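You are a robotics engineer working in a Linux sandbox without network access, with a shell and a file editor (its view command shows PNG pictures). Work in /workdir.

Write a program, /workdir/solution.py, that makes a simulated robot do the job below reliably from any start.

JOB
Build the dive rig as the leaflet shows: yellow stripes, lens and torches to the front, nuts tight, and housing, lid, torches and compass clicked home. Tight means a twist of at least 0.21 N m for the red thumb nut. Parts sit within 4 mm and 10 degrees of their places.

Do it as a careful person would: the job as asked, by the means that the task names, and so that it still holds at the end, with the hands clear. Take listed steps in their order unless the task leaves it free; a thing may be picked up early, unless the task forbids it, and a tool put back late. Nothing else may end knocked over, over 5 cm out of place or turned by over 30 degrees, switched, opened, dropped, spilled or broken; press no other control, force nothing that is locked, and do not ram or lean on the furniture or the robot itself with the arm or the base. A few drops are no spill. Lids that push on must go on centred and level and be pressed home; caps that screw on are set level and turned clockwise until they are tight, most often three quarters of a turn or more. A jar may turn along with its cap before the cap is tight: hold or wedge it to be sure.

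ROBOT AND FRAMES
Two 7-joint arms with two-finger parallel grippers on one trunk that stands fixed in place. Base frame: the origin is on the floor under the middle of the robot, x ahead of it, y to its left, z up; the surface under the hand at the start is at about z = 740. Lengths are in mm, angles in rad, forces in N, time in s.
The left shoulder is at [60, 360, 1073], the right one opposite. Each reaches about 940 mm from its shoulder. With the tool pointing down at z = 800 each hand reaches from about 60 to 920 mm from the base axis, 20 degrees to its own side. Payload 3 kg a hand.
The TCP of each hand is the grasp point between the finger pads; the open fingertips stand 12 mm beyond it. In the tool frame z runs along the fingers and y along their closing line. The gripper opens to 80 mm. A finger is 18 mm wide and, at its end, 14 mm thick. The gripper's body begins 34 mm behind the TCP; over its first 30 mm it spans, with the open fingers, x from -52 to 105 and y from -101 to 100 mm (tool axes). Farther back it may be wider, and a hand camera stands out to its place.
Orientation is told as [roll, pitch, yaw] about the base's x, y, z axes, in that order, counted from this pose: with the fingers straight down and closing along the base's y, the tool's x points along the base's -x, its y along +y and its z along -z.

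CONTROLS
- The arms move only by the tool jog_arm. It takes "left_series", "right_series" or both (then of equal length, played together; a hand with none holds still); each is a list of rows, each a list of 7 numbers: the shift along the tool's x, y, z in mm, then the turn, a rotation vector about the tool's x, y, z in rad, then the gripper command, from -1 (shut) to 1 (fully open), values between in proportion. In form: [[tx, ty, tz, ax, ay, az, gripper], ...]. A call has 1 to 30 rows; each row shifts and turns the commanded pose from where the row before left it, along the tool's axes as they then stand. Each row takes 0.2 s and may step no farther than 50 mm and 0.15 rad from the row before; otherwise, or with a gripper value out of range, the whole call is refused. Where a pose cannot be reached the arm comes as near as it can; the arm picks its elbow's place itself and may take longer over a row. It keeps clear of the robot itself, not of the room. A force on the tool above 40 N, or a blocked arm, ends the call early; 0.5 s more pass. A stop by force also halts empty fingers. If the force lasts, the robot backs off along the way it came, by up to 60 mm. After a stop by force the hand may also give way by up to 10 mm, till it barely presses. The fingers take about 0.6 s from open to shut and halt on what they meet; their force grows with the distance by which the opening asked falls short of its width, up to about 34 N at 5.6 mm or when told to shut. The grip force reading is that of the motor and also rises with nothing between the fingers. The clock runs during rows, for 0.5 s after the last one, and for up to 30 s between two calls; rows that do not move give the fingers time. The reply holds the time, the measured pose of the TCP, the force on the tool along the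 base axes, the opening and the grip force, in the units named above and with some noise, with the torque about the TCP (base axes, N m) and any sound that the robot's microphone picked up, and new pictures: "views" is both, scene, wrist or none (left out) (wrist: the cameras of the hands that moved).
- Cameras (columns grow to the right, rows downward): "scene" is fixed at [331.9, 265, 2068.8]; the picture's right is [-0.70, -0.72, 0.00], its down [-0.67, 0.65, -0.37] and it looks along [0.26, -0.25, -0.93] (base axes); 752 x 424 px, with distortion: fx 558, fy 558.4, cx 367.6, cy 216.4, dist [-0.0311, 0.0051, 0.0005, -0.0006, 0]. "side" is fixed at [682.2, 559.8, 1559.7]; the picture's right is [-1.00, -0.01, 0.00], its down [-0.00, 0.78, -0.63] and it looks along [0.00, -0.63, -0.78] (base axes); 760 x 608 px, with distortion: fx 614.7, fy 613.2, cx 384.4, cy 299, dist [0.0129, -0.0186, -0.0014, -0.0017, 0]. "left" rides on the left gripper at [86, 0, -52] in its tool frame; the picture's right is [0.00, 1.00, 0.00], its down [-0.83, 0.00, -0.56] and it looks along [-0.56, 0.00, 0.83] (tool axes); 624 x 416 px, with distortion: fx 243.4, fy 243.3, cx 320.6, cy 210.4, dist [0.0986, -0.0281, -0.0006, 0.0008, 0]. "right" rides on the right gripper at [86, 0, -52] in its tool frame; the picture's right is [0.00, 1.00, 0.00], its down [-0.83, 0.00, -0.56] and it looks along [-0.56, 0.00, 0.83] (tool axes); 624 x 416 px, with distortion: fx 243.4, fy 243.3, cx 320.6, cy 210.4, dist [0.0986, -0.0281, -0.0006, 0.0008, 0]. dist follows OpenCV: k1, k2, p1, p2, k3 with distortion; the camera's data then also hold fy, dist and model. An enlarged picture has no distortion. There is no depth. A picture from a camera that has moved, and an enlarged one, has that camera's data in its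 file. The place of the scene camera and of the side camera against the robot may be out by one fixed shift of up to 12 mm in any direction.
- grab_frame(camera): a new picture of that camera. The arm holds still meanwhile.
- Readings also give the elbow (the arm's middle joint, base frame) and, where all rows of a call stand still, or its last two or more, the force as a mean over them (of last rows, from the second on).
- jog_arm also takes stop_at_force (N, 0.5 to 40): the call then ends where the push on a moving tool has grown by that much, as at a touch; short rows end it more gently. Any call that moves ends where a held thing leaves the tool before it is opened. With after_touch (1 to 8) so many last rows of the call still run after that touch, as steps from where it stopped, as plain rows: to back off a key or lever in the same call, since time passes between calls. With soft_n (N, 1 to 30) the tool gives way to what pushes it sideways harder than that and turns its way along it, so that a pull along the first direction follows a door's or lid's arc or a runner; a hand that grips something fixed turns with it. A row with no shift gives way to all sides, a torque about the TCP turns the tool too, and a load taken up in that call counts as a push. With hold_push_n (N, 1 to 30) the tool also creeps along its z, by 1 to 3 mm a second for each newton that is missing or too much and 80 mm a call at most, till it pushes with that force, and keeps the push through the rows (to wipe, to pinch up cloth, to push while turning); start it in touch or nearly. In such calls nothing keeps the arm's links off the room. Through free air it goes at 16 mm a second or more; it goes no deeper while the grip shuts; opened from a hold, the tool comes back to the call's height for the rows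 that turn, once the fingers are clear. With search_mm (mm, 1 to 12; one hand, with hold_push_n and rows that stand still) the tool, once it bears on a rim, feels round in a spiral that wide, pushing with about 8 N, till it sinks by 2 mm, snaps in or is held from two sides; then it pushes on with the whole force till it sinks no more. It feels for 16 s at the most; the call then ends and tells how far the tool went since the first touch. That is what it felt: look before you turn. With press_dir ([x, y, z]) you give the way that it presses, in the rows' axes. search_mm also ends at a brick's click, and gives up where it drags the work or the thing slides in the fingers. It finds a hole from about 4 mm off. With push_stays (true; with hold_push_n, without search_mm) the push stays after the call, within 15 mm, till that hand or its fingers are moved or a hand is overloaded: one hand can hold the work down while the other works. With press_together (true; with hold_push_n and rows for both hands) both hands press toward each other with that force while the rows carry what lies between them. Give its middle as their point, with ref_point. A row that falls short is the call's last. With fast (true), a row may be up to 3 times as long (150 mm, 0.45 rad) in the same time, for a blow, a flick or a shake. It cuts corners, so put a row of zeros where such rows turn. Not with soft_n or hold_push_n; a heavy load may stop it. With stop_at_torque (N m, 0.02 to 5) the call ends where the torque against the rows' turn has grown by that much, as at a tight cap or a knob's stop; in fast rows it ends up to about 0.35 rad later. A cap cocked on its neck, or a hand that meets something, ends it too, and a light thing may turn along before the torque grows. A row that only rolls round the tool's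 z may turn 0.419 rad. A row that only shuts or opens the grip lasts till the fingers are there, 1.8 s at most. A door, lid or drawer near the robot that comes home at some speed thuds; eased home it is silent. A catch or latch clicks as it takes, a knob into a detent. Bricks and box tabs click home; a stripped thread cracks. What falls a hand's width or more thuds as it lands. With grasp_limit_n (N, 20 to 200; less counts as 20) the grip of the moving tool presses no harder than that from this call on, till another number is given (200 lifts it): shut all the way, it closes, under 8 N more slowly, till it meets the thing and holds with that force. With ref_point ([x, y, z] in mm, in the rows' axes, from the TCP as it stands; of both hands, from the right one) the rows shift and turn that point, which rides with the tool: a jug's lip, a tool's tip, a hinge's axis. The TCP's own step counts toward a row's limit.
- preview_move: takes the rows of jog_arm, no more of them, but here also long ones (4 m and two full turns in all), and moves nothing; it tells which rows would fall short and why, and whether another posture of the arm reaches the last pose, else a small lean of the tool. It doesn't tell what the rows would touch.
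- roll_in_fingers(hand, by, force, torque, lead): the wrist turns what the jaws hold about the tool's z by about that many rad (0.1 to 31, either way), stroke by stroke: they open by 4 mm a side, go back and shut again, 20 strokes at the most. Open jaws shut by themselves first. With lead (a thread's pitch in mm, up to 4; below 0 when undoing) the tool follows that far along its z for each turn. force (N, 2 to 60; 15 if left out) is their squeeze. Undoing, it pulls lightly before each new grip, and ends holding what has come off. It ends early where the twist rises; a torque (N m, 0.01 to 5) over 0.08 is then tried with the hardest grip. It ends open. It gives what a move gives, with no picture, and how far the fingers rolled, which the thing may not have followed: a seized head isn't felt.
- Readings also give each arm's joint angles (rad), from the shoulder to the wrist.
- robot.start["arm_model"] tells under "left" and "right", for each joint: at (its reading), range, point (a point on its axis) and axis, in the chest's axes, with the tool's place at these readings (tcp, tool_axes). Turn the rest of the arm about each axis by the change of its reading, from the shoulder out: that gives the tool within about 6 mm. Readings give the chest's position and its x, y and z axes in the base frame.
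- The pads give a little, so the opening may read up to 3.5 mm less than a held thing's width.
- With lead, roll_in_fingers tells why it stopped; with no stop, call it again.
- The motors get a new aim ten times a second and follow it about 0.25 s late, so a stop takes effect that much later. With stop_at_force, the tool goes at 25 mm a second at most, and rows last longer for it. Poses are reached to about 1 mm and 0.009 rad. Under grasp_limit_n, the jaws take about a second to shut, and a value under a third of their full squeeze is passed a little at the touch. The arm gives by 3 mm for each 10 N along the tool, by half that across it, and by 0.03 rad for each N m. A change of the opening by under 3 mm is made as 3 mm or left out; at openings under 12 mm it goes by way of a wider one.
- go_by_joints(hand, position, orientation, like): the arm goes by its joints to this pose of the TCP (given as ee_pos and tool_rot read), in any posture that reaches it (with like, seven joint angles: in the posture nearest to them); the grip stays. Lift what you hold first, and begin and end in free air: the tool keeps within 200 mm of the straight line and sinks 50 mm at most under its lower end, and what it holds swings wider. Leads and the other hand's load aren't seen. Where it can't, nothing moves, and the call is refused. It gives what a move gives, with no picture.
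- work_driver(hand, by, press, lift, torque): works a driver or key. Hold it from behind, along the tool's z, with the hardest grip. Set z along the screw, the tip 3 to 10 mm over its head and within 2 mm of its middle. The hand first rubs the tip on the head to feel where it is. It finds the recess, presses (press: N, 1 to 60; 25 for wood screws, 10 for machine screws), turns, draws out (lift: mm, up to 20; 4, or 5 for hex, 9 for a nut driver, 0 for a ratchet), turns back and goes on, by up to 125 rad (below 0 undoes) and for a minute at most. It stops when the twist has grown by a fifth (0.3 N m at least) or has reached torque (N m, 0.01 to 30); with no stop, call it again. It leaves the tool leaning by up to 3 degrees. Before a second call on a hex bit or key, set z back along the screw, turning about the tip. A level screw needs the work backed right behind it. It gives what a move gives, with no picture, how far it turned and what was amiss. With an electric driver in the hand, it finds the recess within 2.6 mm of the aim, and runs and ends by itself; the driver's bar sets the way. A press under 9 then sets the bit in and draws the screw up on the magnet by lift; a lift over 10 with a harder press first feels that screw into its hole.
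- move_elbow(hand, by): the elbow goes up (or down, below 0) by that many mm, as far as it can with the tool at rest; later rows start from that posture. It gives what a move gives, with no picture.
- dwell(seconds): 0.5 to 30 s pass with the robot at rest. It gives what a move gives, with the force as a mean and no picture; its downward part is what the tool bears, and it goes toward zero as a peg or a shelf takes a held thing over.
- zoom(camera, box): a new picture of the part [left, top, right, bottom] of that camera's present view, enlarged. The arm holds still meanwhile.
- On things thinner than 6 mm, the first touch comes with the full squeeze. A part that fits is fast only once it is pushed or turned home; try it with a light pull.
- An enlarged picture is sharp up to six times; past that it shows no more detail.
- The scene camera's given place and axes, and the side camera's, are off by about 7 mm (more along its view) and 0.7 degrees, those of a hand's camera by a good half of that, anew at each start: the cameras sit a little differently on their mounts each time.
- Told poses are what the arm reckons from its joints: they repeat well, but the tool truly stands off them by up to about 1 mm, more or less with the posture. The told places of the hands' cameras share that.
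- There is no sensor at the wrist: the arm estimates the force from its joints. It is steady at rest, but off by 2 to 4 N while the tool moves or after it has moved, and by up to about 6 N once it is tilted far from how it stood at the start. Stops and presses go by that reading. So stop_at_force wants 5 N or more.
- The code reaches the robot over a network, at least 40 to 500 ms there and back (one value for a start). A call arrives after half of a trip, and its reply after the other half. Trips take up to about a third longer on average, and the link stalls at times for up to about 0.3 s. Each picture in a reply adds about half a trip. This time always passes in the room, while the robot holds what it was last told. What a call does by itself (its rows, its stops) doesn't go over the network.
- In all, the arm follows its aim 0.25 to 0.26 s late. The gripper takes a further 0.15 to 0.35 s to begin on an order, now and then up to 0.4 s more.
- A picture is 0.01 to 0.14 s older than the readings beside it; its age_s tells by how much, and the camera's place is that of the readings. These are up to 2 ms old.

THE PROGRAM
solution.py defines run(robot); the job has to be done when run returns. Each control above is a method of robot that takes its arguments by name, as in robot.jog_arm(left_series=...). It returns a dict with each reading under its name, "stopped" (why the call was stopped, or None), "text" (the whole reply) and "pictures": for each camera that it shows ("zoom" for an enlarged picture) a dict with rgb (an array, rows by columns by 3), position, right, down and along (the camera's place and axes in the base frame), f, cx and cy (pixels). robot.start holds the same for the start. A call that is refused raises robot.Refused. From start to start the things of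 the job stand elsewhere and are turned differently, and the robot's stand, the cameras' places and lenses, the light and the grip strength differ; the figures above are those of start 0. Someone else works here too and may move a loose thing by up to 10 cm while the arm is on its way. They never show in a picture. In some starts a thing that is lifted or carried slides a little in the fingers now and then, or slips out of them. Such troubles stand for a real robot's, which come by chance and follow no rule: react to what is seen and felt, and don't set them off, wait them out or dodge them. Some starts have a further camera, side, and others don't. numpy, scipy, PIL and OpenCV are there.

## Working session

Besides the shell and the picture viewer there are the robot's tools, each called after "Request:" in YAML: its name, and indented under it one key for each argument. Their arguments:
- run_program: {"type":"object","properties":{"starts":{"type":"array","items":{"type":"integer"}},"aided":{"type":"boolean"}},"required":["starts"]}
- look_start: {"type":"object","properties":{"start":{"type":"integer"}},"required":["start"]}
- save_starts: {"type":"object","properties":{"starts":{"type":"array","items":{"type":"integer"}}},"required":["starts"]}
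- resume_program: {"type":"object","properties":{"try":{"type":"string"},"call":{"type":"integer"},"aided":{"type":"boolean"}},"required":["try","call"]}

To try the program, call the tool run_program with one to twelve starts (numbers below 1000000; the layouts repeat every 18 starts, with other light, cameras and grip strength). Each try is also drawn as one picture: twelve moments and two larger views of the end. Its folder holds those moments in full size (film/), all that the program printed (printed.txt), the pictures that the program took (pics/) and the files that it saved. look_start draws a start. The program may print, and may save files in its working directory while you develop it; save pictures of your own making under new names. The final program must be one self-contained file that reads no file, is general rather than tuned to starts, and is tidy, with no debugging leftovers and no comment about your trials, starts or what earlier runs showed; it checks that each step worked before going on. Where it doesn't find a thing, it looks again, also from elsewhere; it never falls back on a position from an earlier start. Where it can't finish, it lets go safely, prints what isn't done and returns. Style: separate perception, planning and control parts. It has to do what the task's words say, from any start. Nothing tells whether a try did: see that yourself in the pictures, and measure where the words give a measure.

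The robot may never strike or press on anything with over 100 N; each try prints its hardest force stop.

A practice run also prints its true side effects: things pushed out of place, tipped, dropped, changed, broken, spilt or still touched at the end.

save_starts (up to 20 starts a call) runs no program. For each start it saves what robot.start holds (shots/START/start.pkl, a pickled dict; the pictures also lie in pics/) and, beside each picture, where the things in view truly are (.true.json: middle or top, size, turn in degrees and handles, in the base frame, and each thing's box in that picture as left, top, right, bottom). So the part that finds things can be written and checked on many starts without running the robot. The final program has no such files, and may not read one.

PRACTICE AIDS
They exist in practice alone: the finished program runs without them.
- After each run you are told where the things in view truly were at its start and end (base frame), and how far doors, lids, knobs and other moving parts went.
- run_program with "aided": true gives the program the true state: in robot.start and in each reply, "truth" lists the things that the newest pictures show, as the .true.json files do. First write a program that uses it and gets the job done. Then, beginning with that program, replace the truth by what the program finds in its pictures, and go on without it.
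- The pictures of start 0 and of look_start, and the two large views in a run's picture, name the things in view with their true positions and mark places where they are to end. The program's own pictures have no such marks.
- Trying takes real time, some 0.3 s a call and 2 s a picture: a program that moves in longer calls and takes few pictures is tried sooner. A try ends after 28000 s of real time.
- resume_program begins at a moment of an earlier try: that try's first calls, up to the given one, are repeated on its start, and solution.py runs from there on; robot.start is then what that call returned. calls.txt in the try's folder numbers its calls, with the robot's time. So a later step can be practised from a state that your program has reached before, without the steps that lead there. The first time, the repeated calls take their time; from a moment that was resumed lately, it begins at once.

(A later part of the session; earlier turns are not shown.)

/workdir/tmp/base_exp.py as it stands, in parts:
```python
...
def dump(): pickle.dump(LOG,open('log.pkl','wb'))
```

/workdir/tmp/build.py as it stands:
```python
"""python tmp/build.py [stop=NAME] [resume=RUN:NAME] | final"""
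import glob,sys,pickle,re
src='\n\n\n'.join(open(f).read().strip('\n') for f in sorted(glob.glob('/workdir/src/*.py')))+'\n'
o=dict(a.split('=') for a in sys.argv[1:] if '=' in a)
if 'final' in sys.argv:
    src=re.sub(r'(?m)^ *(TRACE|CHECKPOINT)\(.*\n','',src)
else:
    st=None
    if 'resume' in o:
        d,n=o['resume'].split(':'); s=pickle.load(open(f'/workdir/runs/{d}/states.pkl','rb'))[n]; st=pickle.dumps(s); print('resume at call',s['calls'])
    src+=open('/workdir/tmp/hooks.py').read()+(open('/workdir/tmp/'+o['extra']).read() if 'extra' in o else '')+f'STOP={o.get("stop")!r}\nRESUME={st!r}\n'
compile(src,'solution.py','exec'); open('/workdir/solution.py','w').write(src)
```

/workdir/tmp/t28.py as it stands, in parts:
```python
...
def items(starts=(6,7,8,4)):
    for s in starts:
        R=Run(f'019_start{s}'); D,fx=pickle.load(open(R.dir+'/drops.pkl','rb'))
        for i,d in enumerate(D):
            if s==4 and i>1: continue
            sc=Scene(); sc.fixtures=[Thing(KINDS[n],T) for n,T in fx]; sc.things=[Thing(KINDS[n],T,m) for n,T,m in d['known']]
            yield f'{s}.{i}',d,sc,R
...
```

Request:
run_program:
  starts: [46,47,48,50,51,52,53,54,55,56,57,59]

```text
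start 46: the program ran to its end; ended at 1170 s after 677 calls; force stops 0; side effects: none; picture: runs/030_start46/film.png
truly, at the start (base frame, mm): blue rig base middle [673.0, -14.0, 805.0], turned -175.0 degrees; steel trim weight middle [647.0, 216.0, 750.0], turned 83.0 degrees; black hand grip middle [766.0, 146.0, 782.0], turned -94.0 degrees; steel trim weight middle [725.0, 239.0, 750.0], turned -7.0 degrees; black hand grip middle [777.0, 285.0, 786.0], turned -90.0 degrees; white rig camera middle [635.0, 335.0, 766.0], turned -90.0 degrees; orange slide filter middle [585.0, 223.0, 766.0], turned -90.0 degrees; blue top bar middle [673.0, -357.0, 771.0], turned 0.0 degrees; yellow float middle [782.0, -134.0, 762.0], turned 9.0 degrees; yellow float middle [571.0, -122.0, 762.0], turned 77.0 degrees; open-top rig housing middle [698.0, 335.0, 763.0], turned -90.0 degrees; teal housing lid middle [573.0, 335.0, 752.0], turned -90.0 degrees; red thumb nut middle [623.0, -207.0, 752.0], turned -90.0 degrees; red thumb nut middle [623.0, -275.0, 752.0], turned -90.0 degrees; black dive torch middle [769.0, -213.0, 779.0], turned -90.0 degrees; black dive torch middle [769.0, -281.0, 779.0], turned -90.0 degrees
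truly, at the end (base frame, mm): blue rig base middle [420.0, 2.0, 805.0], turned -91.0 degrees; steel trim weight middle [421.0, 94.0, 758.0], turned 22.0 degrees; black hand grip middle [419.0, -90.0, 806.0], turned -95.0 degrees; steel trim weight middle [420.0, -90.0, 758.0], turned -7.0 degrees; black hand grip middle [422.0, 93.0, 806.0], turned -91.0 degrees; white rig camera middle [424.0, 3.0, 778.0], turned -91.0 degrees; orange slide filter middle [400.0, 2.0, 785.0], turned 89.0 degrees; blue top bar middle [421.0, 2.0, 865.0], turned -91.0 degrees; yellow float middle [420.0, -44.0, 878.0], turned -22.0 degrees; yellow float middle [421.0, 48.0, 878.0], turned 75.0 degrees; open-top rig housing middle [419.0, 2.0, 771.0], turned -91.0 degrees; teal housing lid middle [424.0, 2.0, 798.0], turned 89.0 degrees; red thumb nut middle [419.0, -90.0, 864.0], turned -172.0 degrees; red thumb nut middle [421.0, 94.0, 864.0], turned -79.0 degrees; black dive torch middle [419.0, -132.0, 879.0], turned -91.0 degrees; black dive torch middle [422.0, 136.0, 879.0], turned -91.0 degrees
Trying again: the left arm did not get through (stopped in row 7 (left hand): the held thing left the tool; the commanded pose is now the measured one).
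The rig is built.

start 47: the program ran to its end; ended at 1278 s after 678 calls; force stops 0; side effects: none; picture: runs/030_start47/film.png
truly, at the start (base frame, mm): blue rig base middle [784.0, -72.0, 805.0], turned -19.0 degrees; steel trim weight middle [775.0, 84.0, 746.0], turned -36.0 degrees; black hand grip middle [693.0, 104.0, 782.0], turned -125.0 degrees; steel trim weight middle [816.0, 178.0, 750.0], turned 131.0 degrees; black hand grip middle [877.0, 235.0, 786.0], turned -90.0 degrees; white rig camera middle [724.0, 233.0, 766.0], turned -98.0 degrees; orange slide filter middle [685.0, 173.0, 766.0], turned -90.0 degrees; blue top bar middle [806.0, -423.0, 771.0], turned 12.0 degrees; yellow float middle [755.0, -199.0, 762.0], turned -93.0 degrees; yellow float middle [801.0, -317.0, 766.0], turned -57.0 degrees; open-top rig housing middle [798.0, 285.0, 763.0], turned -90.0 degrees; teal housing lid middle [673.0, 285.0, 752.0], turned -90.0 degrees; red thumb nut middle [740.0, -254.0, 752.0], turned 109.0 degrees; red thumb nut middle [723.0, -325.0, 752.0], turned -90.0 degrees; black dive torch middle [869.0, -263.0, 779.0], turned -90.0 degrees; black dive torch middle [869.0, -331.0, 779.0], turned -90.0 degrees
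truly, at the end (base frame, mm): blue rig base middle [522.0, 2.0, 805.0], turned -91.0 degrees; steel trim weight middle [521.0, -90.0, 758.0], turned 161.0 degrees; black hand grip middle [524.0, 95.0, 806.0], turned -125.0 degrees; steel trim weight middle [524.0, 94.0, 758.0], turned 85.0 degrees; black hand grip middle [521.0, -90.0, 806.0], turned -86.0 degrees; white rig camera middle [527.0, 4.0, 778.0], turned -91.0 degrees; orange slide filter middle [502.0, 3.0, 785.0], turned 89.0 degrees; blue top bar middle [523.0, 2.0, 865.0], turned -91.0 degrees; yellow float middle [523.0, -44.0, 878.0], turned -94.0 degrees; yellow float middle [524.0, 48.0, 878.0], turned -57.0 degrees; open-top rig housing middle [522.0, 2.0, 771.0], turned -91.0 degrees; teal housing lid middle [526.0, 2.0, 798.0], turned 89.0 degrees; red thumb nut middle [521.0, -90.0, 864.0], turned 176.0 degrees; red thumb nut middle [524.0, 94.0, 864.0], turned -79.0 degrees; black dive torch middle [521.0, -132.0, 879.0], turned -91.0 degrees; black dive torch middle [525.0, 136.0, 879.0], turned -91.0 degrees
Trying again: the left arm did not get through (stopped in row 9 (left hand): the held thing left the tool; the commanded pose is now the measured one).
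The rig is built.

start 48: the program ran to its end; ended at 1235 s after 715 calls; force stops 0; side effects: none; picture: runs/030_start48/film.png
truly, at the start (base frame, mm): blue rig base middle [715.0, 86.0, 805.0], turned -89.0 degrees; steel trim weight middle [603.0, 245.0, 746.0], turned 23.0 degrees; black hand grip middle [829.0, 449.0, 786.0], turned -90.0 degrees; steel trim weight middle [749.0, 345.0, 750.0], turned -23.0 degrees; black hand grip middle [821.0, 371.0, 786.0], turned -3.0 degrees; white rig camera middle [833.0, 316.0, 766.0], turned -174.0 degrees; orange slide filter middle [636.0, 332.0, 766.0], turned -90.0 degrees; blue top bar middle [723.0, -257.0, 771.0], turned 0.0 degrees; yellow float middle [741.0, -107.0, 766.0], turned -90.0 degrees; yellow float middle [741.0, -175.0, 766.0], turned -90.0 degrees; open-top rig housing middle [750.0, 444.0, 763.0], turned -90.0 degrees; teal housing lid middle [625.0, 445.0, 752.0], turned -90.0 degrees; red thumb nut middle [665.0, -101.0, 752.0], turned -75.0 degrees; red thumb nut middle [673.0, -175.0, 752.0], turned -90.0 degrees; black dive torch middle [819.0, -113.0, 779.0], turned -90.0 degrees; black dive torch middle [819.0, -181.0, 779.0], turned -90.0 degrees
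truly, at the end (base frame, mm): blue rig base middle [472.0, 1.0, 805.0], turned -91.0 degrees; steel trim weight middle [471.0, -91.0, 758.0], turned -53.0 degrees; black hand grip middle [471.0, -91.0, 806.0], turned -91.0 degrees; steel trim weight middle [474.0, 94.0, 758.0], turned -9.0 degrees; black hand grip middle [473.0, 92.0, 806.0], turned -3.0 degrees; white rig camera middle [476.0, 2.0, 778.0], turned -91.0 degrees; orange slide filter middle [452.0, 1.0, 785.0], turned 89.0 degrees; blue top bar middle [472.0, 1.0, 865.0], turned -91.0 degrees; yellow float middle [473.0, 47.0, 878.0], turned -46.0 degrees; yellow float middle [471.0, -45.0, 878.0], turned -95.0 degrees; open-top rig housing middle [471.0, 1.0, 771.0], turned -91.0 degrees; teal housing lid middle [476.0, 1.0, 798.0], turned -91.0 degrees; red thumb nut middle [470.0, -91.0, 864.0], turned -174.0 degrees; red thumb nut middle [473.0, 93.0, 864.0], turned -77.0 degrees; black dive torch middle [470.0, -133.0, 879.0], turned -91.0 degrees; black dive torch middle [475.0, 135.0, 879.0], turned -91.0 degrees
The rig is built.

start 50: the program ran to its end; ended at 981 s after 536 calls; force stops 0; side effects: lr nut1 is still touched; picture: runs/030_start50/film.png
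truly, at the start (base frame, mm): blue rig base middle [675.0, -34.0, 805.0], turned -93.0 degrees; steel trim weight middle [773.0, 169.0, 750.0], turned -90.0 degrees; black hand grip middle [777.0, 291.0, 786.0], turned -90.0 degrees; steel trim weight middle [702.0, 149.0, 750.0], turned 153.0 degrees; black hand grip middle [635.0, 239.0, 786.0], turned -5.0 degrees; white rig camera middle [755.0, 73.0, 762.0], turned -88.0 degrees; orange slide filter middle [585.0, 173.0, 766.0], turned -90.0 degrees; blue top bar middle [669.0, -451.0, 769.0], turned -178.0 degrees; yellow float middle [782.0, -192.0, 762.0], turned 68.0 degrees; yellow float middle [707.0, -366.0, 766.0], turned -3.0 degrees; open-top rig housing middle [698.0, 285.0, 763.0], turned -90.0 degrees; teal housing lid middle [587.0, 297.0, 752.0], turned 12.0 degrees; red thumb nut middle [623.0, -264.0, 752.0], turned -88.0 degrees; red thumb nut middle [625.0, -332.0, 752.0], turned -88.0 degrees; black dive torch middle [769.0, -266.0, 779.0], turned -88.0 degrees; black dive torch middle [771.0, -334.0, 779.0], turned -88.0 degrees
truly, at the end (base frame, mm): blue rig base middle [420.0, 2.0, 805.0], turned -90.0 degrees; steel trim weight middle [421.0, -90.0, 758.0], turned 60.0 degrees; black hand grip middle [420.0, -90.0, 806.0], turned 126.0 degrees; steel trim weight middle [420.0, 94.0, 758.0], turned -101.0 degrees; black hand grip middle [420.0, 94.0, 806.0], turned -4.0 degrees; white rig camera middle [424.0, 1.0, 778.0], turned -90.0 degrees; orange slide filter middle [401.0, 2.0, 785.0], turned 90.0 degrees; blue top bar middle [420.0, 3.0, 865.0], turned -90.0 degrees; yellow float middle [782.0, -192.0, 762.0], turned 68.0 degrees; yellow float middle [707.0, -366.0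, 766.0], turned -3.0 degrees; open-top rig housing middle [419.0, 2.0, 771.0], turned -90.0 degrees; teal housing lid middle [424.0, 2.0, 798.0], turned -90.0 degrees; red thumb nut middle [420.0, 94.0, 864.0], turned -155.0 degrees; red thumb nut middle [419.0, -401.0, 1054.0], turned 100.0 degrees; black dive torch middle [769.0, -266.0, 779.0], turned -88.0 degrees; black dive torch middle [771.0, -334.0, 779.0], turned -88.0 degrees
Trying again: the left arm did not get through (stopped in row 4 (left hand): the held thing left the tool; the commanded pose is now the measured one).
Trying again: the right arm did not get through (stopped in row 16 (right hand): the held thing left the tool; the commanded pose is now the measured one).
Trying again: the right arm did not get through (None).
Trying again: the right arm did not get through (None).
Trying again: the right arm did not get through (None).
Trying again: the right arm did not get through (None).
Trying again: the right arm did not get through (None).
Trying again: the right arm did not get through (None).
Trying again: the right arm did not get through (None).
Trying again: the right arm did not get through (None).
Stopping: the right arm did not get through (None).
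Not done: nut, compass, float, float, torch, torch.

start 51: the program ran to its end; ended at 1187 s after 677 calls; force stops 0; side effects: none; picture: runs/030_start51/film.png
truly, at the start (base frame, mm): blue rig base middle [636.0, 36.0, 805.0], turned -132.0 degrees; steel trim weight middle [786.0, 120.0, 746.0], turned 11.0 degrees; black hand grip middle [795.0, 239.0, 786.0], turned -98.0 degrees; steel trim weight middle [674.0, 230.0, 750.0], turned 140.0 degrees; black hand grip middle [744.0, 196.0, 786.0], turned -2.0 degrees; white rig camera middle [635.0, 335.0, 766.0], turned -90.0 degrees; orange slide filter middle [585.0, 223.0, 766.0], turned -90.0 degrees; blue top bar middle [703.0, -362.0, 771.0], turned 8.0 degrees; yellow float middle [677.0, -137.0, 762.0], turned -179.0 degrees; yellow float middle [783.0, -119.0, 762.0], turned 166.0 degrees; open-top rig housing middle [698.0, 335.0, 763.0], turned -90.0 degrees; teal housing lid middle [573.0, 335.0, 752.0], turned -90.0 degrees; red thumb nut middle [623.0, -207.0, 752.0], turned -90.0 degrees; red thumb nut middle [623.0, -275.0, 752.0], turned -90.0 degrees; black dive torch middle [769.0, -213.0, 779.0], turned -90.0 degrees; black dive torch middle [769.0, -281.0, 779.0], turned -90.0 degrees
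truly, at the end (base frame, mm): blue rig base middle [422.0, 5.0, 805.0], turned -93.0 degrees; steel trim weight middle [427.0, 97.0, 758.0], turned 33.0 degrees; black hand grip middle [418.0, -88.0, 806.0], turned -101.0 degrees; steel trim weight middle [418.0, -87.0, 758.0], turned 175.0 degrees; black hand grip middle [427.0, 96.0, 806.0], turned -5.0 degrees; white rig camera middle [426.0, 6.0, 778.0], turned -95.0 degrees; orange slide filter middle [402.0, 6.0, 785.0], turned 87.0 degrees; blue top bar middle [423.0, 5.0, 865.0], turned -93.0 degrees; yellow float middle [425.0, 51.0, 878.0], turned 177.0 degrees; yellow float middle [421.0, -41.0, 878.0], turned 134.0 degrees; open-top rig housing middle [421.0, 5.0, 771.0], turned -93.0 degrees; teal housing lid middle [426.0, 4.0, 798.0], turned 87.0 degrees; red thumb nut middle [417.0, -87.0, 864.0], turned -160.0 degrees; red thumb nut middle [427.0, 97.0, 864.0], turned -117.0 degrees; black dive torch middle [416.0, -129.0, 879.0], turned -93.0 degrees; black dive torch middle [429.0, 138.0, 879.0], turned -93.0 degrees
The rig is built.

start 52: the program ran to its end; ended at 1292 s after 700 calls; force stops 0; side effects: none; picture: runs/030_start52/film.png
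truly, at the start (base frame, mm): blue rig base middle [632.0, -27.0, 805.0], turned 133.0 degrees; steel trim weight middle [617.0, 144.0, 746.0], turned 69.0 degrees; black hand grip middle [717.0, 241.0, 786.0], turned 111.0 degrees; steel trim weight middle [645.0, 243.0, 750.0], turned -73.0 degrees; black hand grip middle [760.0, 321.0, 786.0], turned 143.0 degrees; white rig camera middle [635.0, 335.0, 766.0], turned -90.0 degrees; orange slide filter middle [585.0, 223.0, 766.0], turned -90.0 degrees; blue top bar middle [785.0, -372.0, 769.0], turned -174.0 degrees; yellow float middle [691.0, -207.0, 766.0], turned -90.0 degrees; yellow float middle [699.0, -293.0, 766.0], turned 112.0 degrees; open-top rig housing middle [698.0, 335.0, 763.0], turned -90.0 degrees; teal housing lid middle [573.0, 335.0, 752.0], turned -90.0 degrees; red thumb nut middle [623.0, -207.0, 752.0], turned -90.0 degrees; red thumb nut middle [623.0, -275.0, 752.0], turned -90.0 degrees; black dive torch middle [769.0, -213.0, 779.0], turned -90.0 degrees; black dive torch middle [769.0, -281.0, 779.0], turned -90.0 degrees
truly, at the end (base frame, mm): blue rig base middle [421.0, 3.0, 805.0], turned -90.0 degrees; steel trim weight middle [422.0, 95.0, 758.0], turned 158.0 degrees; black hand grip middle [422.0, 95.0, 806.0], turned 110.0 degrees; steel trim weight middle [422.0, -89.0, 758.0], turned -13.0 degrees; black hand grip middle [422.0, -89.0, 806.0], turned 144.0 degrees; white rig camera middle [425.0, 4.0, 778.0], turned -90.0 degrees; orange slide filter middle [401.0, 2.0, 785.0], turned 90.0 degrees; blue top bar middle [422.0, 3.0, 865.0], turned -90.0 degrees; yellow float middle [423.0, -43.0, 878.0], turned -90.0 degrees; yellow float middle [421.0, 48.0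, 878.0], turned 111.0 degrees; open-top rig housing middle [421.0, 3.0, 771.0], turned -90.0 degrees; teal housing lid middle [425.0, 3.0, 798.0], turned 89.0 degrees; red thumb nut middle [421.0, -89.0, 864.0], turned -19.0 degrees; red thumb nut middle [421.0, 95.0, 864.0], turned -78.0 degrees; black dive torch middle [421.0, 137.0, 879.0], turned -90.0 degrees; black dive torch middle [422.0, -131.0, 879.0], turned -90.0 degrees
The rig is built.

start 53: the program ran to its end; ended at 1192 s after 689 calls; force stops 0; side effects: none; picture: runs/030_start53/film.png
truly, at the start (base frame, mm): blue rig base middle [617.0, -99.0, 805.0], turned 152.0 degrees; steel trim weight middle [588.0, 40.0, 746.0], turned -75.0 degrees; black hand grip middle [777.0, 241.0, 786.0], turned -90.0 degrees; steel trim weight middle [785.0, 25.0, 746.0], turned -178.0 degrees; black hand grip middle [699.0, 159.0, 786.0], turned -127.0 degrees; white rig camera middle [633.0, 195.0, 766.0], turned -79.0 degrees; orange slide filter middle [585.0, 123.0, 766.0], turned -90.0 degrees; blue top bar middle [673.0, -457.0, 771.0], turned 0.0 degrees; yellow float middle [607.0, -235.0, 762.0], turned -52.0 degrees; yellow float middle [684.0, -354.0, 766.0], turned -142.0 degrees; open-top rig housing middle [698.0, 235.0, 763.0], turned -90.0 degrees; teal housing lid middle [573.0, 235.0, 752.0], turned -90.0 degrees; red thumb nut middle [623.0, -307.0, 752.0], turned -90.0 degrees; red thumb nut middle [623.0, -375.0, 752.0], turned -90.0 degrees; black dive torch middle [769.0, -313.0, 779.0], turned -90.0 degrees; black dive torch middle [769.0, -381.0, 779.0], turned -90.0 degrees
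truly, at the end (base frame, mm): blue rig base middle [421.0, 2.0, 805.0], turned -90.0 degrees; steel trim weight middle [422.0, 94.0, 758.0], turned 14.0 degrees; black hand grip middle [421.0, -90.0, 806.0], turned 90.0 degrees; steel trim weight middle [421.0, -90.0, 758.0], turned -162.0 degrees; black hand grip middle [422.0, 93.0, 806.0], turned -127.0 degrees; white rig camera middle [426.0, 3.0, 778.0], turned -90.0 degrees; orange slide filter middle [402.0, 2.0, 785.0], turned -90.0 degrees; blue top bar middle [422.0, 2.0, 865.0], turned -90.0 degrees; yellow float middle [422.0, -44.0, 878.0], turned -52.0 degrees; yellow float middle [422.0, 49.0, 878.0], turned -143.0 degrees; open-top rig housing middle [420.0, 2.0, 771.0], turned -90.0 degrees; teal housing lid middle [425.0, 2.0, 798.0], turned 90.0 degrees; red thumb nut middle [421.0, -90.0, 864.0], turned -63.0 degrees; red thumb nut middle [422.0, 94.0, 864.0], turned -80.0 degrees; black dive torch middle [421.0, -132.0, 879.0], turned -90.0 degrees; black dive torch middle [422.0, 136.0, 879.0], turned -90.0 degrees
The rig is built.

start 54: the program ran to its end; ended at 1128 s after 665 calls; force stops 0; side effects: none; picture: runs/030_start54/film.png
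truly, at the start (base frame, mm): blue rig base middle [729.0, -49.0, 805.0], turned 3.0 degrees; steel trim weight middle [824.0, 75.0, 746.0], turned 3.0 degrees; black hand grip middle [826.0, 260.0, 786.0], turned -134.0 degrees; steel trim weight middle [737.0, 151.0, 750.0], turned -2.0 degrees; black hand grip middle [811.0, 202.0, 786.0], turned -42.0 degrees; white rig camera middle [685.0, 285.0, 766.0], turned -90.0 degrees; orange slide filter middle [635.0, 173.0, 766.0], turned -90.0 degrees; blue top bar middle [723.0, -407.0, 771.0], turned 0.0 degrees; yellow float middle [603.0, -195.0, 762.0], turned 79.0 degrees; yellow float middle [754.0, -348.0, 766.0], turned -121.0 degrees; open-top rig housing middle [748.0, 285.0, 763.0], turned -90.0 degrees; teal housing lid middle [634.0, 274.0, 752.0], turned 89.0 degrees; red thumb nut middle [673.0, -257.0, 752.0], turned -90.0 degrees; red thumb nut middle [673.0, -325.0, 752.0], turned -90.0 degrees; black dive torch middle [819.0, -263.0, 779.0], turned -90.0 degrees; black dive torch middle [819.0, -331.0, 779.0], turned -90.0 degrees
truly, at the end (base frame, mm): blue rig base middle [470.0, 2.0, 805.0], turned -91.0 degrees; steel trim weight middle [468.0, -90.0, 758.0], turned 46.0 degrees; black hand grip middle [469.0, -90.0, 806.0], turned -135.0 degrees; steel trim weight middle [472.0, 94.0, 758.0], turned 89.0 degrees; black hand grip middle [472.0, 94.0, 806.0], turned 107.0 degrees; white rig camera middle [475.0, 1.0, 778.0], turned -92.0 degrees; orange slide filter middle [451.0, 3.0, 785.0], turned 89.0 degrees; blue top bar middle [471.0, 3.0, 865.0], turned -91.0 degrees; yellow float middle [471.0, -43.0, 878.0], turned 78.0 degrees; yellow float middle [472.0, 49.0, 878.0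], turned -122.0 degrees; open-top rig housing middle [470.0, 2.0, 771.0], turned -91.0 degrees; teal housing lid middle [474.0, 2.0, 798.0], turned 89.0 degrees; red thumb nut middle [469.0, -90.0, 864.0], turned -157.0 degrees; red thumb nut middle [472.0, 94.0, 864.0], turned -82.0 degrees; black dive torch middle [469.0, -131.0, 879.0], turned -91.0 degrees; black dive torch middle [473.0, 137.0, 879.0], turned -91.0 degrees
The rig is built.

start 55: the program ran to its end; ended at 1285 s after 681 calls; force stops 0; side effects: none; picture: runs/030_start55/film.png
truly, at the start (base frame, mm): blue rig base middle [728.0, 23.0, 805.0], turned -179.0 degrees; steel trim weight middle [810.0, 121.0, 746.0], turned -112.0 degrees; black hand grip middle [846.0, 308.0, 786.0], turned -148.0 degrees; steel trim weight middle [631.0, 123.0, 746.0], turned 47.0 degrees; black hand grip middle [709.0, 161.0, 782.0], turned -122.0 degrees; white rig camera middle [866.0, 118.0, 762.0], turned 92.0 degrees; orange slide filter middle [635.0, 234.0, 766.0], turned -92.0 degrees; blue top bar middle [723.0, -357.0, 771.0], turned 0.0 degrees; yellow float middle [686.0, -145.0, 762.0], turned 51.0 degrees; yellow float middle [741.0, -275.0, 766.0], turned -90.0 degrees; open-top rig housing middle [752.0, 342.0, 763.0], turned -92.0 degrees; teal housing lid middle [627.0, 346.0, 752.0], turned -92.0 degrees; red thumb nut middle [673.0, -207.0, 752.0], turned -90.0 degrees; red thumb nut middle [673.0, -275.0, 752.0], turned -90.0 degrees; black dive torch middle [819.0, -213.0, 779.0], turned -90.0 degrees; black dive torch middle [819.0, -281.0, 779.0], turned -90.0 degrees
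truly, at the end (base frame, mm): blue rig base middle [472.0, 1.0, 805.0], turned -90.0 degrees; steel trim weight middle [471.0, -90.0, 758.0], turned 113.0 degrees; black hand grip middle [472.0, -91.0, 806.0], turned -147.0 degrees; steel trim weight middle [473.0, 93.0, 758.0], turned 14.0 degrees; black hand grip middle [472.0, 92.0, 806.0], turned -121.0 degrees; white rig camera middle [476.0, 1.0, 778.0], turned -89.0 degrees; orange slide filter middle [452.0, 1.0, 785.0], turned 90.0 degrees; blue top bar middle [473.0, 1.0, 865.0], turned -90.0 degrees; yellow float middle [473.0, 48.0, 878.0], turned 6.0 degrees; yellow float middle [473.0, -44.0, 878.0], turned -95.0 degrees; open-top rig housing middle [471.0, 1.0, 771.0], turned -90.0 degrees; teal housing lid middle [476.0, 1.0, 798.0], turned 90.0 degrees; red thumb nut middle [472.0, -91.0, 864.0], turned -141.0 degrees; red thumb nut middle [472.0, 93.0, 864.0], turned -81.0 degrees; black dive torch middle [473.0, 135.0, 879.0], turned -90.0 degrees; black dive torch middle [472.0, -133.0, 879.0], turned -91.0 degrees
Trying again: the weight has slipped out of the fingers.
Trying again: the right arm did not get through (stopped in row 8 (right hand): the held thing left the tool; the commanded pose is now the measured one).
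The rig is built.

start 56: the program ran to its end; ended at 1188 s after 681 calls; force stops 0; side effects: none; picture: runs/030_start56/film.png
truly, at the start (base frame, mm): blue rig base middle [643.0, -13.0, 805.0], turned -135.0 degrees; steel trim weight middle [773.0, 219.0, 750.0], turned -90.0 degrees; black hand grip middle [800.0, 334.0, 786.0], turned -51.0 degrees; steel trim weight middle [684.0, 205.0, 750.0], turned -67.0 degrees; black hand grip middle [681.0, 136.0, 782.0], turned -9.0 degrees; white rig camera middle [641.0, 344.0, 766.0], turned 92.0 degrees; orange slide filter middle [585.0, 223.0, 766.0], turned -90.0 degrees; blue top bar middle [653.0, -399.0, 768.0], turned -9.0 degrees; yellow float middle [691.0, -207.0, 766.0], turned -90.0 degrees; yellow float middle [691.0, -275.0, 766.0], turned -90.0 degrees; open-top rig housing middle [698.0, 335.0, 763.0], turned -90.0 degrees; teal housing lid middle [573.0, 335.0, 752.0], turned -90.0 degrees; red thumb nut middle [623.0, -207.0, 752.0], turned -90.0 degrees; red thumb nut middle [623.0, -275.0, 752.0], turned -90.0 degrees; black dive torch middle [769.0, -213.0, 779.0], turned -90.0 degrees; black dive torch middle [769.0, -281.0, 779.0], turned -90.0 degrees
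truly, at the end (base frame, mm): blue rig base middle [421.0, 3.0, 805.0], turned -90.0 degrees; steel trim weight middle [421.0, -90.0, 758.0], turned 45.0 degrees; black hand grip middle [422.0, -89.0, 806.0], turned -50.0 degrees; steel trim weight middle [421.0, 95.0, 758.0], turned 8.0 degrees; black hand grip middle [420.0, 95.0, 806.0], turned -8.0 degrees; white rig camera middle [426.0, 2.0, 778.0], turned -90.0 degrees; orange slide filter middle [401.0, 3.0, 785.0], turned 90.0 degrees; blue top bar middle [421.0, 3.0, 865.0], turned -90.0 degrees; yellow float middle [422.0, 48.0, 878.0], turned -45.0 degrees; yellow float middle [422.0, -43.0, 878.0], turned -89.0 degrees; open-top rig housing middle [420.0, 3.0, 771.0], turned -90.0 degrees; teal housing lid middle [425.0, 3.0, 798.0], turned 90.0 degrees; red thumb nut middle [421.0, -89.0, 864.0], turned 158.0 degrees; red thumb nut middle [421.0, 95.0, 864.0], turned -75.0 degrees; black dive torch middle [422.0, -131.0, 879.0], turned -90.0 degrees; black dive torch middle [420.0, 137.0, 879.0], turned -90.0 degrees
The rig is built.

start 57: the program ran to its end; ended at 1218 s after 663 calls; force stops 0; side effects: none; picture: runs/030_start57/film.png
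truly, at the start (base frame, mm): blue rig base middle [631.0, -19.0, 805.0], turned -4.0 degrees; steel trim weight middle [629.0, 190.0, 750.0], turned -115.0 degrees; black hand grip middle [608.0, 114.0, 782.0], turned 145.0 degrees; steel trim weight middle [775.0, 187.0, 750.0], turned -20.0 degrees; black hand grip middle [757.0, 269.0, 786.0], turned -156.0 degrees; white rig camera middle [626.0, 294.0, 766.0], turned -89.0 degrees; orange slide filter middle [577.0, 182.0, 766.0], turned -89.0 degrees; blue top bar middle [673.0, -407.0, 771.0], turned 0.0 degrees; yellow float middle [567.0, -178.0, 762.0], turned -144.0 degrees; yellow float middle [691.0, -325.0, 766.0], turned -90.0 degrees; open-top rig housing middle [689.0, 295.0, 763.0], turned -89.0 degrees; teal housing lid middle [564.0, 293.0, 752.0], turned -89.0 degrees; red thumb nut middle [623.0, -257.0, 752.0], turned -90.0 degrees; red thumb nut middle [637.0, -339.0, 752.0], turned 105.0 degrees; black dive torch middle [769.0, -263.0, 779.0], turned -90.0 degrees; black dive torch middle [769.0, -331.0, 779.0], turned -90.0 degrees
truly, at the end (base frame, mm): blue rig base middle [403.0, -3.0, 805.0], turned -84.0 degrees; steel trim weight middle [395.0, 89.0, 758.0], turned 41.0 degrees; black hand grip middle [394.0, 89.0, 806.0], turned -29.0 degrees; steel trim weight middle [413.0, -95.0, 758.0], turned -15.0 degrees; black hand grip middle [413.0, -96.0, 806.0], turned -150.0 degrees; white rig camera middle [406.0, -3.0, 778.0], turned -85.0 degrees; orange slide filter middle [384.0, -6.0, 785.0], turned 96.0 degrees; blue top bar middle [404.0, -3.0, 865.0], turned -84.0 degrees; yellow float middle [408.0, -49.0, 878.0], turned -138.0 degrees; yellow float middle [399.0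, 42.0, 878.0], turned -84.0 degrees; open-top rig housing middle [403.0, -3.0, 771.0], turned -84.0 degrees; teal housing lid middle [407.0, -3.0, 798.0], turned -84.0 degrees; red thumb nut middle [413.0, -95.0, 864.0], turned 147.0 degrees; red thumb nut middle [394.0, 88.0, 864.0], turned 64.0 degrees; black dive torch middle [418.0, -136.0, 879.0], turned -84.0 degrees; black dive torch middle [390.0, 130.0, 879.0], turned -84.0 degrees
Trying again: the nut is not home.
The rig is built.

start 59: the program ran to its end; ended at 1578 s after 763 calls; force stops 0; side effects: none; picture: runs/030_start59/film.png
truly, at the start (base frame, mm): blue rig base middle [694.0, 55.0, 805.0], turned -20.0 degrees; steel trim weight middle [834.0, 271.0, 750.0], turned -90.0 degrees; black hand grip middle [760.0, 275.0, 786.0], turned -54.0 degrees; steel trim weight middle [841.0, 190.0, 746.0], turned 56.0 degrees; black hand grip middle [640.0, 174.0, 782.0], turned -71.0 degrees; white rig camera middle [696.0, 387.0, 766.0], turned -90.0 degrees; orange slide filter middle [646.0, 275.0, 766.0], turned -90.0 degrees; blue top bar middle [727.0, -313.0, 771.0], turned 3.0 degrees; yellow float middle [624.0, -72.0, 762.0], turned -63.0 degrees; yellow float middle [727.0, -190.0, 766.0], turned -110.0 degrees; open-top rig housing middle [759.0, 387.0, 763.0], turned -90.0 degrees; teal housing lid middle [634.0, 387.0, 752.0], turned -90.0 degrees; red thumb nut middle [670.0, -166.0, 752.0], turned -87.0 degrees; red thumb nut middle [673.0, -234.0, 752.0], turned -87.0 degrees; black dive torch middle [816.0, -165.0, 779.0], turned -87.0 degrees; black dive torch middle [819.0, -233.0, 779.0], turned -87.0 degrees
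truly, at the end (base frame, mm): blue rig base middle [479.0, 2.0, 805.0], turned -92.0 degrees; steel trim weight middle [483.0, 94.0, 758.0], turned -136.0 degrees; black hand grip middle [477.0, -91.0, 806.0], turned -57.0 degrees; steel trim weight middle [476.0, -90.0, 758.0], turned -40.0 degrees; black hand grip middle [483.0, 95.0, 806.0], turned -72.0 degrees; white rig camera middle [484.0, 1.0, 778.0], turned -91.0 degrees; orange slide filter middle [459.0, 2.0, 785.0], turned 88.0 degrees; blue top bar middle [480.0, 1.0, 865.0], turned -92.0 degrees; yellow float middle [482.0, 47.0, 878.0], turned -65.0 degrees; yellow float middle [478.0, -44.0, 878.0], turned -111.0 degrees; open-top rig housing middle [479.0, 2.0, 771.0], turned -92.0 degrees; teal housing lid middle [483.0, 2.0, 798.0], turned 88.0 degrees; red thumb nut middle [476.0, -90.0, 864.0], turned -20.0 degrees; red thumb nut middle [482.0, 94.0, 864.0], turned -111.0 degrees; black dive torch middle [476.0, -133.0, 879.0], turned -92.0 degrees; black dive torch middle [485.0, 135.0, 879.0], turned -92.0 degrees
Trying again: the left arm did not get through (stopped in row 24 (left hand): the held thing left the tool; the commanded pose is now the measured one).
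Trying again: the fingers missed the lid.
Trying again: the left arm did not get through (stopped in row 4 (left hand): the held thing left the tool; the commanded pose is now the measured one).
Trying again: the left arm did not get through (stopped in row 6 (left hand): the held thing left the tool; the commanded pose is now the measured one).
The rig is built.
```

```bash
cd /workdir; ls runs/030_start50 | head; sed -n '470,540p' runs/030_start50/calls.txt | cut -c1-200 | grep -v "grab_frame\|zoom" | head -50
```

```text
calls.txt
film
film.png
pics
printed.txt
solution.py
470 862.1 s jog_arm
471 863.5 s jog_arm
473 865.0 s jog_arm
474 871.1 s jog_arm
476 874.3 s jog_arm
477 876.2 s jog_arm
478 877.5 s jog_arm
479 883.4 s jog_arm
481 885.0 s jog_arm
482 887.3 s jog_arm
483 888.7 s jog_arm
484 890.5 s jog_arm
486 896.5 s jog_arm
487 898.4 s jog_arm
489 901.5 s jog_arm
491 904.7 s jog_arm
493 906.9 s jog_arm
495 908.9 s jog_arm
497 919.1 s jog_arm
498 920.1 s jog_arm
500 921.7 s jog_arm
501 924.4 s jog_arm
503 927.6 s jog_arm
504 929.5 s jog_arm
505 930.8 s jog_arm
506 937.5 s jog_arm
507 940.5 s jog_arm
508 941.6 s jog_arm
509 942.6 s jog_arm
510 943.7 s jog_arm
511 944.7 s jog_arm
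512 945.7 s jog_arm
513 946.8 s jog_arm
514 947.8 s jog_arm
515 948.8 s jog_arm
516 949.9 s jog_arm
517 950.9 s jog_arm
518 951.9 s jog_arm
519 953.0 s jog_arm
520 954.1 s jog_arm
521 955.1 s jog_arm
522 956.2 s jog_arm
523 957.2 s jog_arm
524 958.1 s jog_arm
525 959.3 s jog_arm
526 960.2 s jog_arm
527 961.2 s jog_arm
528 962.3 s jog_arm
529 963.4 s jog_arm
530 964.3 s jog_arm
```

View /workdir/runs/030_start50/film.png

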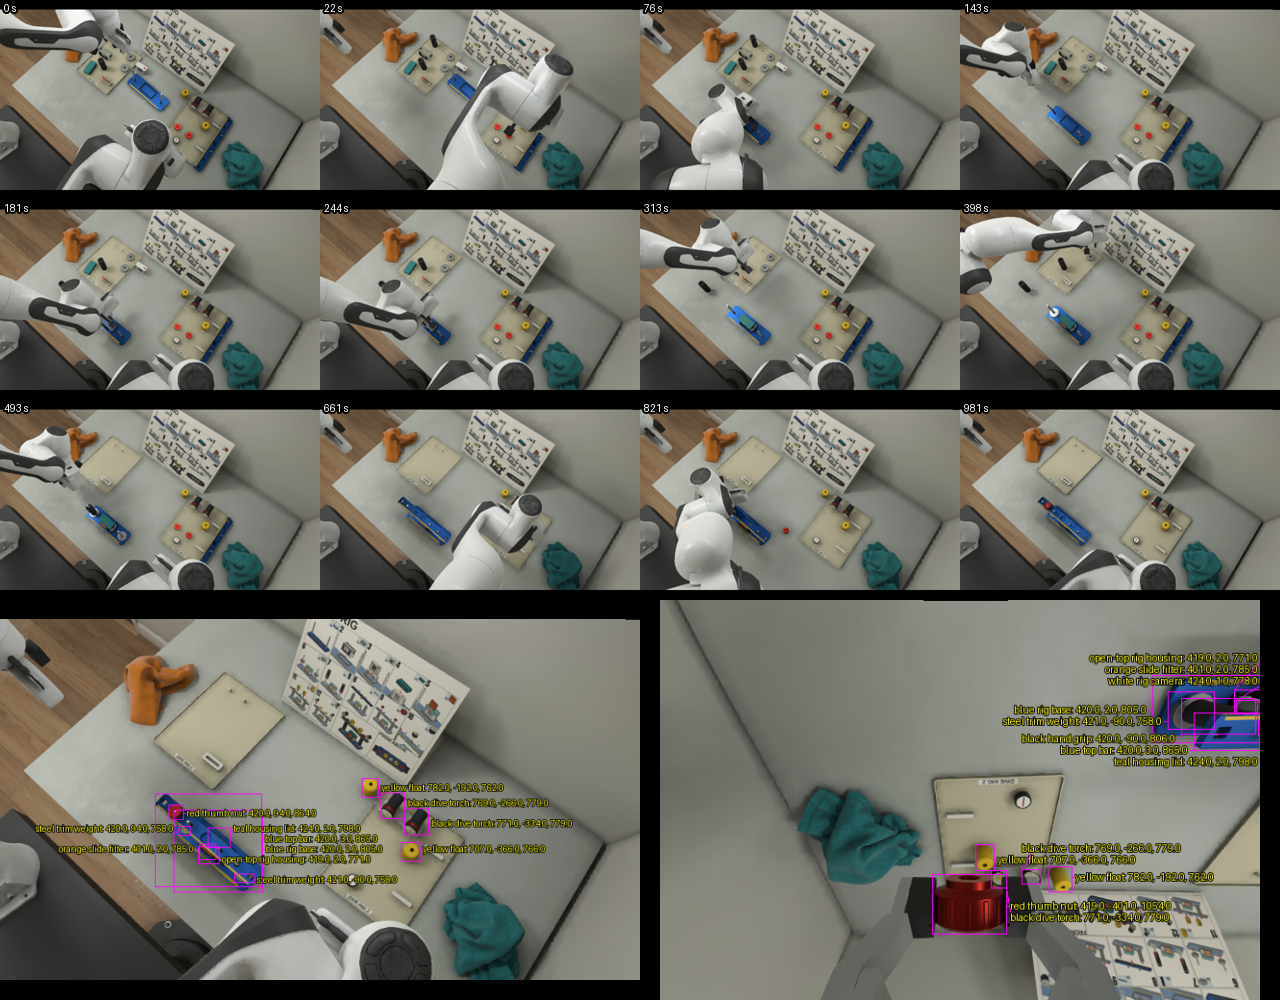

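```bash
cd /workdir; python tmp/build.py
```

```text
(no output)
```

Request:
run_program:
  starts: [50,57]

```text
start 50: the program ran to its end; ended at 1136 s after 660 calls; force stops 0; side effects: none; picture: runs/031_start50/film.png
truly, at the start (base frame, mm): blue rig base middle [675.0, -34.0, 805.0], turned -93.0 degrees; steel trim weight middle [773.0, 169.0, 750.0], turned -90.0 degrees; black hand grip middle [777.0, 291.0, 786.0], turned -90.0 degrees; steel trim weight middle [702.0, 149.0, 750.0], turned 153.0 degrees; black hand grip middle [635.0, 239.0, 786.0], turned -5.0 degrees; white rig camera middle [755.0, 73.0, 762.0], turned -88.0 degrees; orange slide filter middle [585.0, 173.0, 766.0], turned -90.0 degrees; blue top bar middle [669.0, -451.0, 769.0], turned -178.0 degrees; yellow float middle [782.0, -192.0, 762.0], turned 68.0 degrees; yellow float middle [707.0, -366.0, 766.0], turned -3.0 degrees; open-top rig housing middle [698.0, 285.0, 763.0], turned -90.0 degrees; teal housing lid middle [587.0, 297.0, 752.0], turned 12.0 degrees; red thumb nut middle [623.0, -264.0, 752.0], turned -88.0 degrees; red thumb nut middle [625.0, -332.0, 752.0], turned -88.0 degrees; black dive torch middle [769.0, -266.0, 779.0], turned -88.0 degrees; black dive torch middle [771.0, -334.0, 779.0], turned -88.0 degrees
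truly, at the end (base frame, mm): blue rig base middle [416.0, 1.0, 805.0], turned -88.0 degrees; steel trim weight middle [420.0, -91.0, 758.0], turned 62.0 degrees; black hand grip middle [419.0, -91.0, 806.0], turned 91.0 degrees; steel trim weight middle [412.0, 93.0, 758.0], turned -99.0 degrees; black hand grip middle [413.0, 93.0, 806.0], turned -2.0 degrees; white rig camera middle [419.0, 1.0, 778.0], turned -87.0 degrees; orange slide filter middle [396.0, 1.0, 785.0], turned 92.0 degrees; blue top bar middle [416.0, 1.0, 865.0], turned -88.0 degrees; yellow float middle [417.0, -45.0, 878.0], turned -155.0 degrees; yellow float middle [415.0, 47.0, 878.0], turned 0.0 degrees; open-top rig housing middle [415.0, 1.0, 771.0], turned -88.0 degrees; teal housing lid middle [420.0, 1.0, 798.0], turned -88.0 degrees; red thumb nut middle [419.0, -91.0, 864.0], turned -153.0 degrees; red thumb nut middle [412.0, 93.0, 864.0], turned -73.0 degrees; black dive torch middle [411.0, 135.0, 879.0], turned -88.0 degrees; black dive torch middle [421.0, -133.0, 879.0], turned -88.0 degrees
not done []
calls 660 t 1136.2 cpu 146

start 57: the program ran to its end; ended at 1108 s after 619 calls; force stops 0; side effects: none; picture: runs/031_start57/film.png
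truly, at the start (base frame, mm): blue rig base middle [631.0, -19.0, 805.0], turned -4.0 degrees; steel trim weight middle [629.0, 190.0, 750.0], turned -115.0 degrees; black hand grip middle [608.0, 114.0, 782.0], turned 145.0 degrees; steel trim weight middle [775.0, 187.0, 750.0], turned -20.0 degrees; black hand grip middle [757.0, 269.0, 786.0], turned -156.0 degrees; white rig camera middle [626.0, 294.0, 766.0], turned -89.0 degrees; orange slide filter middle [577.0, 182.0, 766.0], turned -89.0 degrees; blue top bar middle [673.0, -407.0, 771.0], turned 0.0 degrees; yellow float middle [567.0, -178.0, 762.0], turned -144.0 degrees; yellow float middle [691.0, -325.0, 766.0], turned -90.0 degrees; open-top rig housing middle [689.0, 295.0, 763.0], turned -89.0 degrees; teal housing lid middle [564.0, 293.0, 752.0], turned -89.0 degrees; red thumb nut middle [623.0, -257.0, 752.0], turned -90.0 degrees; red thumb nut middle [637.0, -339.0, 752.0], turned 105.0 degrees; black dive torch middle [769.0, -263.0, 779.0], turned -90.0 degrees; black dive torch middle [769.0, -331.0, 779.0], turned -90.0 degrees
truly, at the end (base frame, mm): blue rig base middle [414.0, 0.0, 805.0], turned -90.0 degrees; steel trim weight middle [414.0, 93.0, 758.0], turned 35.0 degrees; black hand grip middle [414.0, 92.0, 806.0], turned 144.0 degrees; steel trim weight middle [414.0, -91.0, 758.0], turned -164.0 degrees; black hand grip middle [414.0, -92.0, 806.0], turned -156.0 degrees; white rig camera middle [418.0, 0.0, 778.0], turned -93.0 degrees; orange slide filter middle [394.0, -1.0, 785.0], turned 90.0 degrees; blue top bar middle [415.0, 1.0, 865.0], turned -90.0 degrees; yellow float middle [414.0, -45.0, 878.0], turned -144.0 degrees; yellow float middle [414.0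, 48.0, 878.0], turned -90.0 degrees; open-top rig housing middle [413.0, 0.0, 771.0], turned -90.0 degrees; teal housing lid middle [418.0, 0.0, 798.0], turned -90.0 degrees; red thumb nut middle [414.0, -92.0, 864.0], turned -171.0 degrees; red thumb nut middle [414.0, 92.0, 864.0], turned 55.0 degrees; black dive torch middle [415.0, -133.0, 879.0], turned -90.0 degrees; black dive torch middle [414.0, 135.0, 879.0], turned -90.0 degrees
not done []
calls 619 t 1108.2 cpu 108
```

```bash
cd /workdir; cat > solution.py <<'E'
import pickle, numpy as np
def run(robot):
    s=robot.start
    for k in s:
        if k.startswith(('left_','right_')) : print(k,s[k])
    print(s['text'][-700:])
    pickle.dump({k:v for k,v in s.items() if k!='pictures'},open('probe.pkl','wb'))
    robot.grab_frame(camera='scene')
E
tail -8 runs/030_start50/calls.txt; ls runs/030_start50/pics | tail -8
```

```text
529 963.4 s jog_arm
530 964.3 s jog_arm
531 965.5 s jog_arm
532 966.5 s jog_arm
533 967.6 s jog_arm
534 974.5 s jog_arm
535 980.1 s jog_arm
536 981.1 s move_elbow
537_zoom.json
537_zoom.png
539_zoom.json
539_zoom.png
543_right.json
543_right.png
546_right.json
546_right.png
```

Request:
resume_program:
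  try: "030_start50"
  call: 511

```text
start 50: the program ran to its end; ended at 945 s after 1 calls; force stops 0; side effects: lr nut1 is still touched; picture: runs/032_start50/film.png
truly, at the start (base frame, mm): blue rig base middle [675.0, -34.0, 805.0], turned -93.0 degrees; steel trim weight middle [773.0, 169.0, 750.0], turned -90.0 degrees; black hand grip middle [777.0, 291.0, 786.0], turned -90.0 degrees; steel trim weight middle [702.0, 149.0, 750.0], turned 153.0 degrees; black hand grip middle [635.0, 239.0, 786.0], turned -5.0 degrees; white rig camera middle [755.0, 73.0, 762.0], turned -88.0 degrees; orange slide filter middle [585.0, 173.0, 766.0], turned -90.0 degrees; blue top bar middle [669.0, -451.0, 769.0], turned -178.0 degrees; yellow float middle [782.0, -192.0, 762.0], turned 68.0 degrees; yellow float middle [707.0, -366.0, 766.0], turned -3.0 degrees; open-top rig housing middle [698.0, 285.0, 763.0], turned -90.0 degrees; teal housing lid middle [587.0, 297.0, 752.0], turned 12.0 degrees; red thumb nut middle [623.0, -264.0, 752.0], turned -88.0 degrees; red thumb nut middle [625.0, -332.0, 752.0], turned -88.0 degrees; black dive torch middle [769.0, -266.0, 779.0], turned -88.0 degrees; black dive torch middle [771.0, -334.0, 779.0], turned -88.0 degrees
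truly, at the end (base frame, mm): blue rig base middle [420.0, 2.0, 805.0], turned -90.0 degrees; steel trim weight middle [421.0, -90.0, 758.0], turned 60.0 degrees; black hand grip middle [420.0, -90.0, 806.0], turned 126.0 degrees; steel trim weight middle [420.0, 94.0, 758.0], turned -101.0 degrees; black hand grip middle [420.0, 94.0, 806.0], turned -4.0 degrees; white rig camera middle [424.0, 1.0, 778.0], turned -90.0 degrees; orange slide filter middle [401.0, 2.0, 785.0], turned 90.0 degrees; blue top bar middle [420.0, 3.0, 865.0], turned -90.0 degrees; yellow float middle [782.0, -192.0, 762.0], turned 68.0 degrees; yellow float middle [707.0, -366.0, 766.0], turned -3.0 degrees; open-top rig housing middle [419.0, 2.0, 771.0], turned -90.0 degrees; teal housing lid middle [424.0, 2.0, 798.0], turned -90.0 degrees; red thumb nut middle [420.0, 94.0, 864.0], turned -155.0 degrees; red thumb nut middle [424.0, -288.0, 781.0], turned 118.0 degrees; black dive torch middle [769.0, -266.0, 779.0], turned -88.0 degrees; black dive torch middle [771.0, -334.0, 779.0], turned -88.0 degrees
left_ee_pos [421.9, 399.8, 1060.0]
left_tool_rot [0.004, 0.0, -0.003]
left_ft_force [0.3, 1.2, -0.4]
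left_wrist_torque [-0.22, 0.0, 0.16]
left_width 37.6
left_grip_force 0.0
left_joint angles [0.234, -0.592, -0.323, 2.644, -0.206, 1.073, 0.059]
left_elbow [-42.0, 410.9, 1378.9]
right_ee_pos [424.1, -289.1, 786.6]
right_tool_rot [0.07, -0.239, 0.249]
right_ft_force [-3.1, -0.1, -0.7]
right_wrist_torque [-0.07, -0.25, -0.06]
right_width 28.5
right_grip_force 33.0
right_joint angles [-0.155, 0.393, 0.209, 2.407, -2.847, -0.136, -3.658]
right_elbow [256.0, -373.0, 1334.0]
0.323, 2.644, -0.206, 1.073, 0.059]
left_elbow: [-42.0, 410.9, 1378.9]
right_ee_pos: [424.1, -289.1, 786.6]
right_tool_rot: [0.07, -0.239, 0.249]
right_ft_force: [-3.1, -0.1, -0.7]
right_wrist_torque: [-0.07, -0.25, -0.06]
right_width: 28.5
right_grip_force: 33.0
right_joint angles: [-0.155, 0.393, 0.209, 2.407, -2.847, -0.136, -3.658]
right_elbow: [256.0, -373.0, 1334.0]
right hand out of reach, approached as far as the arm can: row 2 (row 2: joint 5, 7 at its end (1 is at the shoulder); short by 2.0 mm and 0.052 rad)
right joints allow a turn about the tool's z of: [6.283, 0.0]
chest position: [0.0, -0.2, 1073.0]
chest axes: [[1.0, 0.0001, 0.0], [-0.0001, 1.0, 0.0001], [0.0, -0.0001, 1.0]]
```

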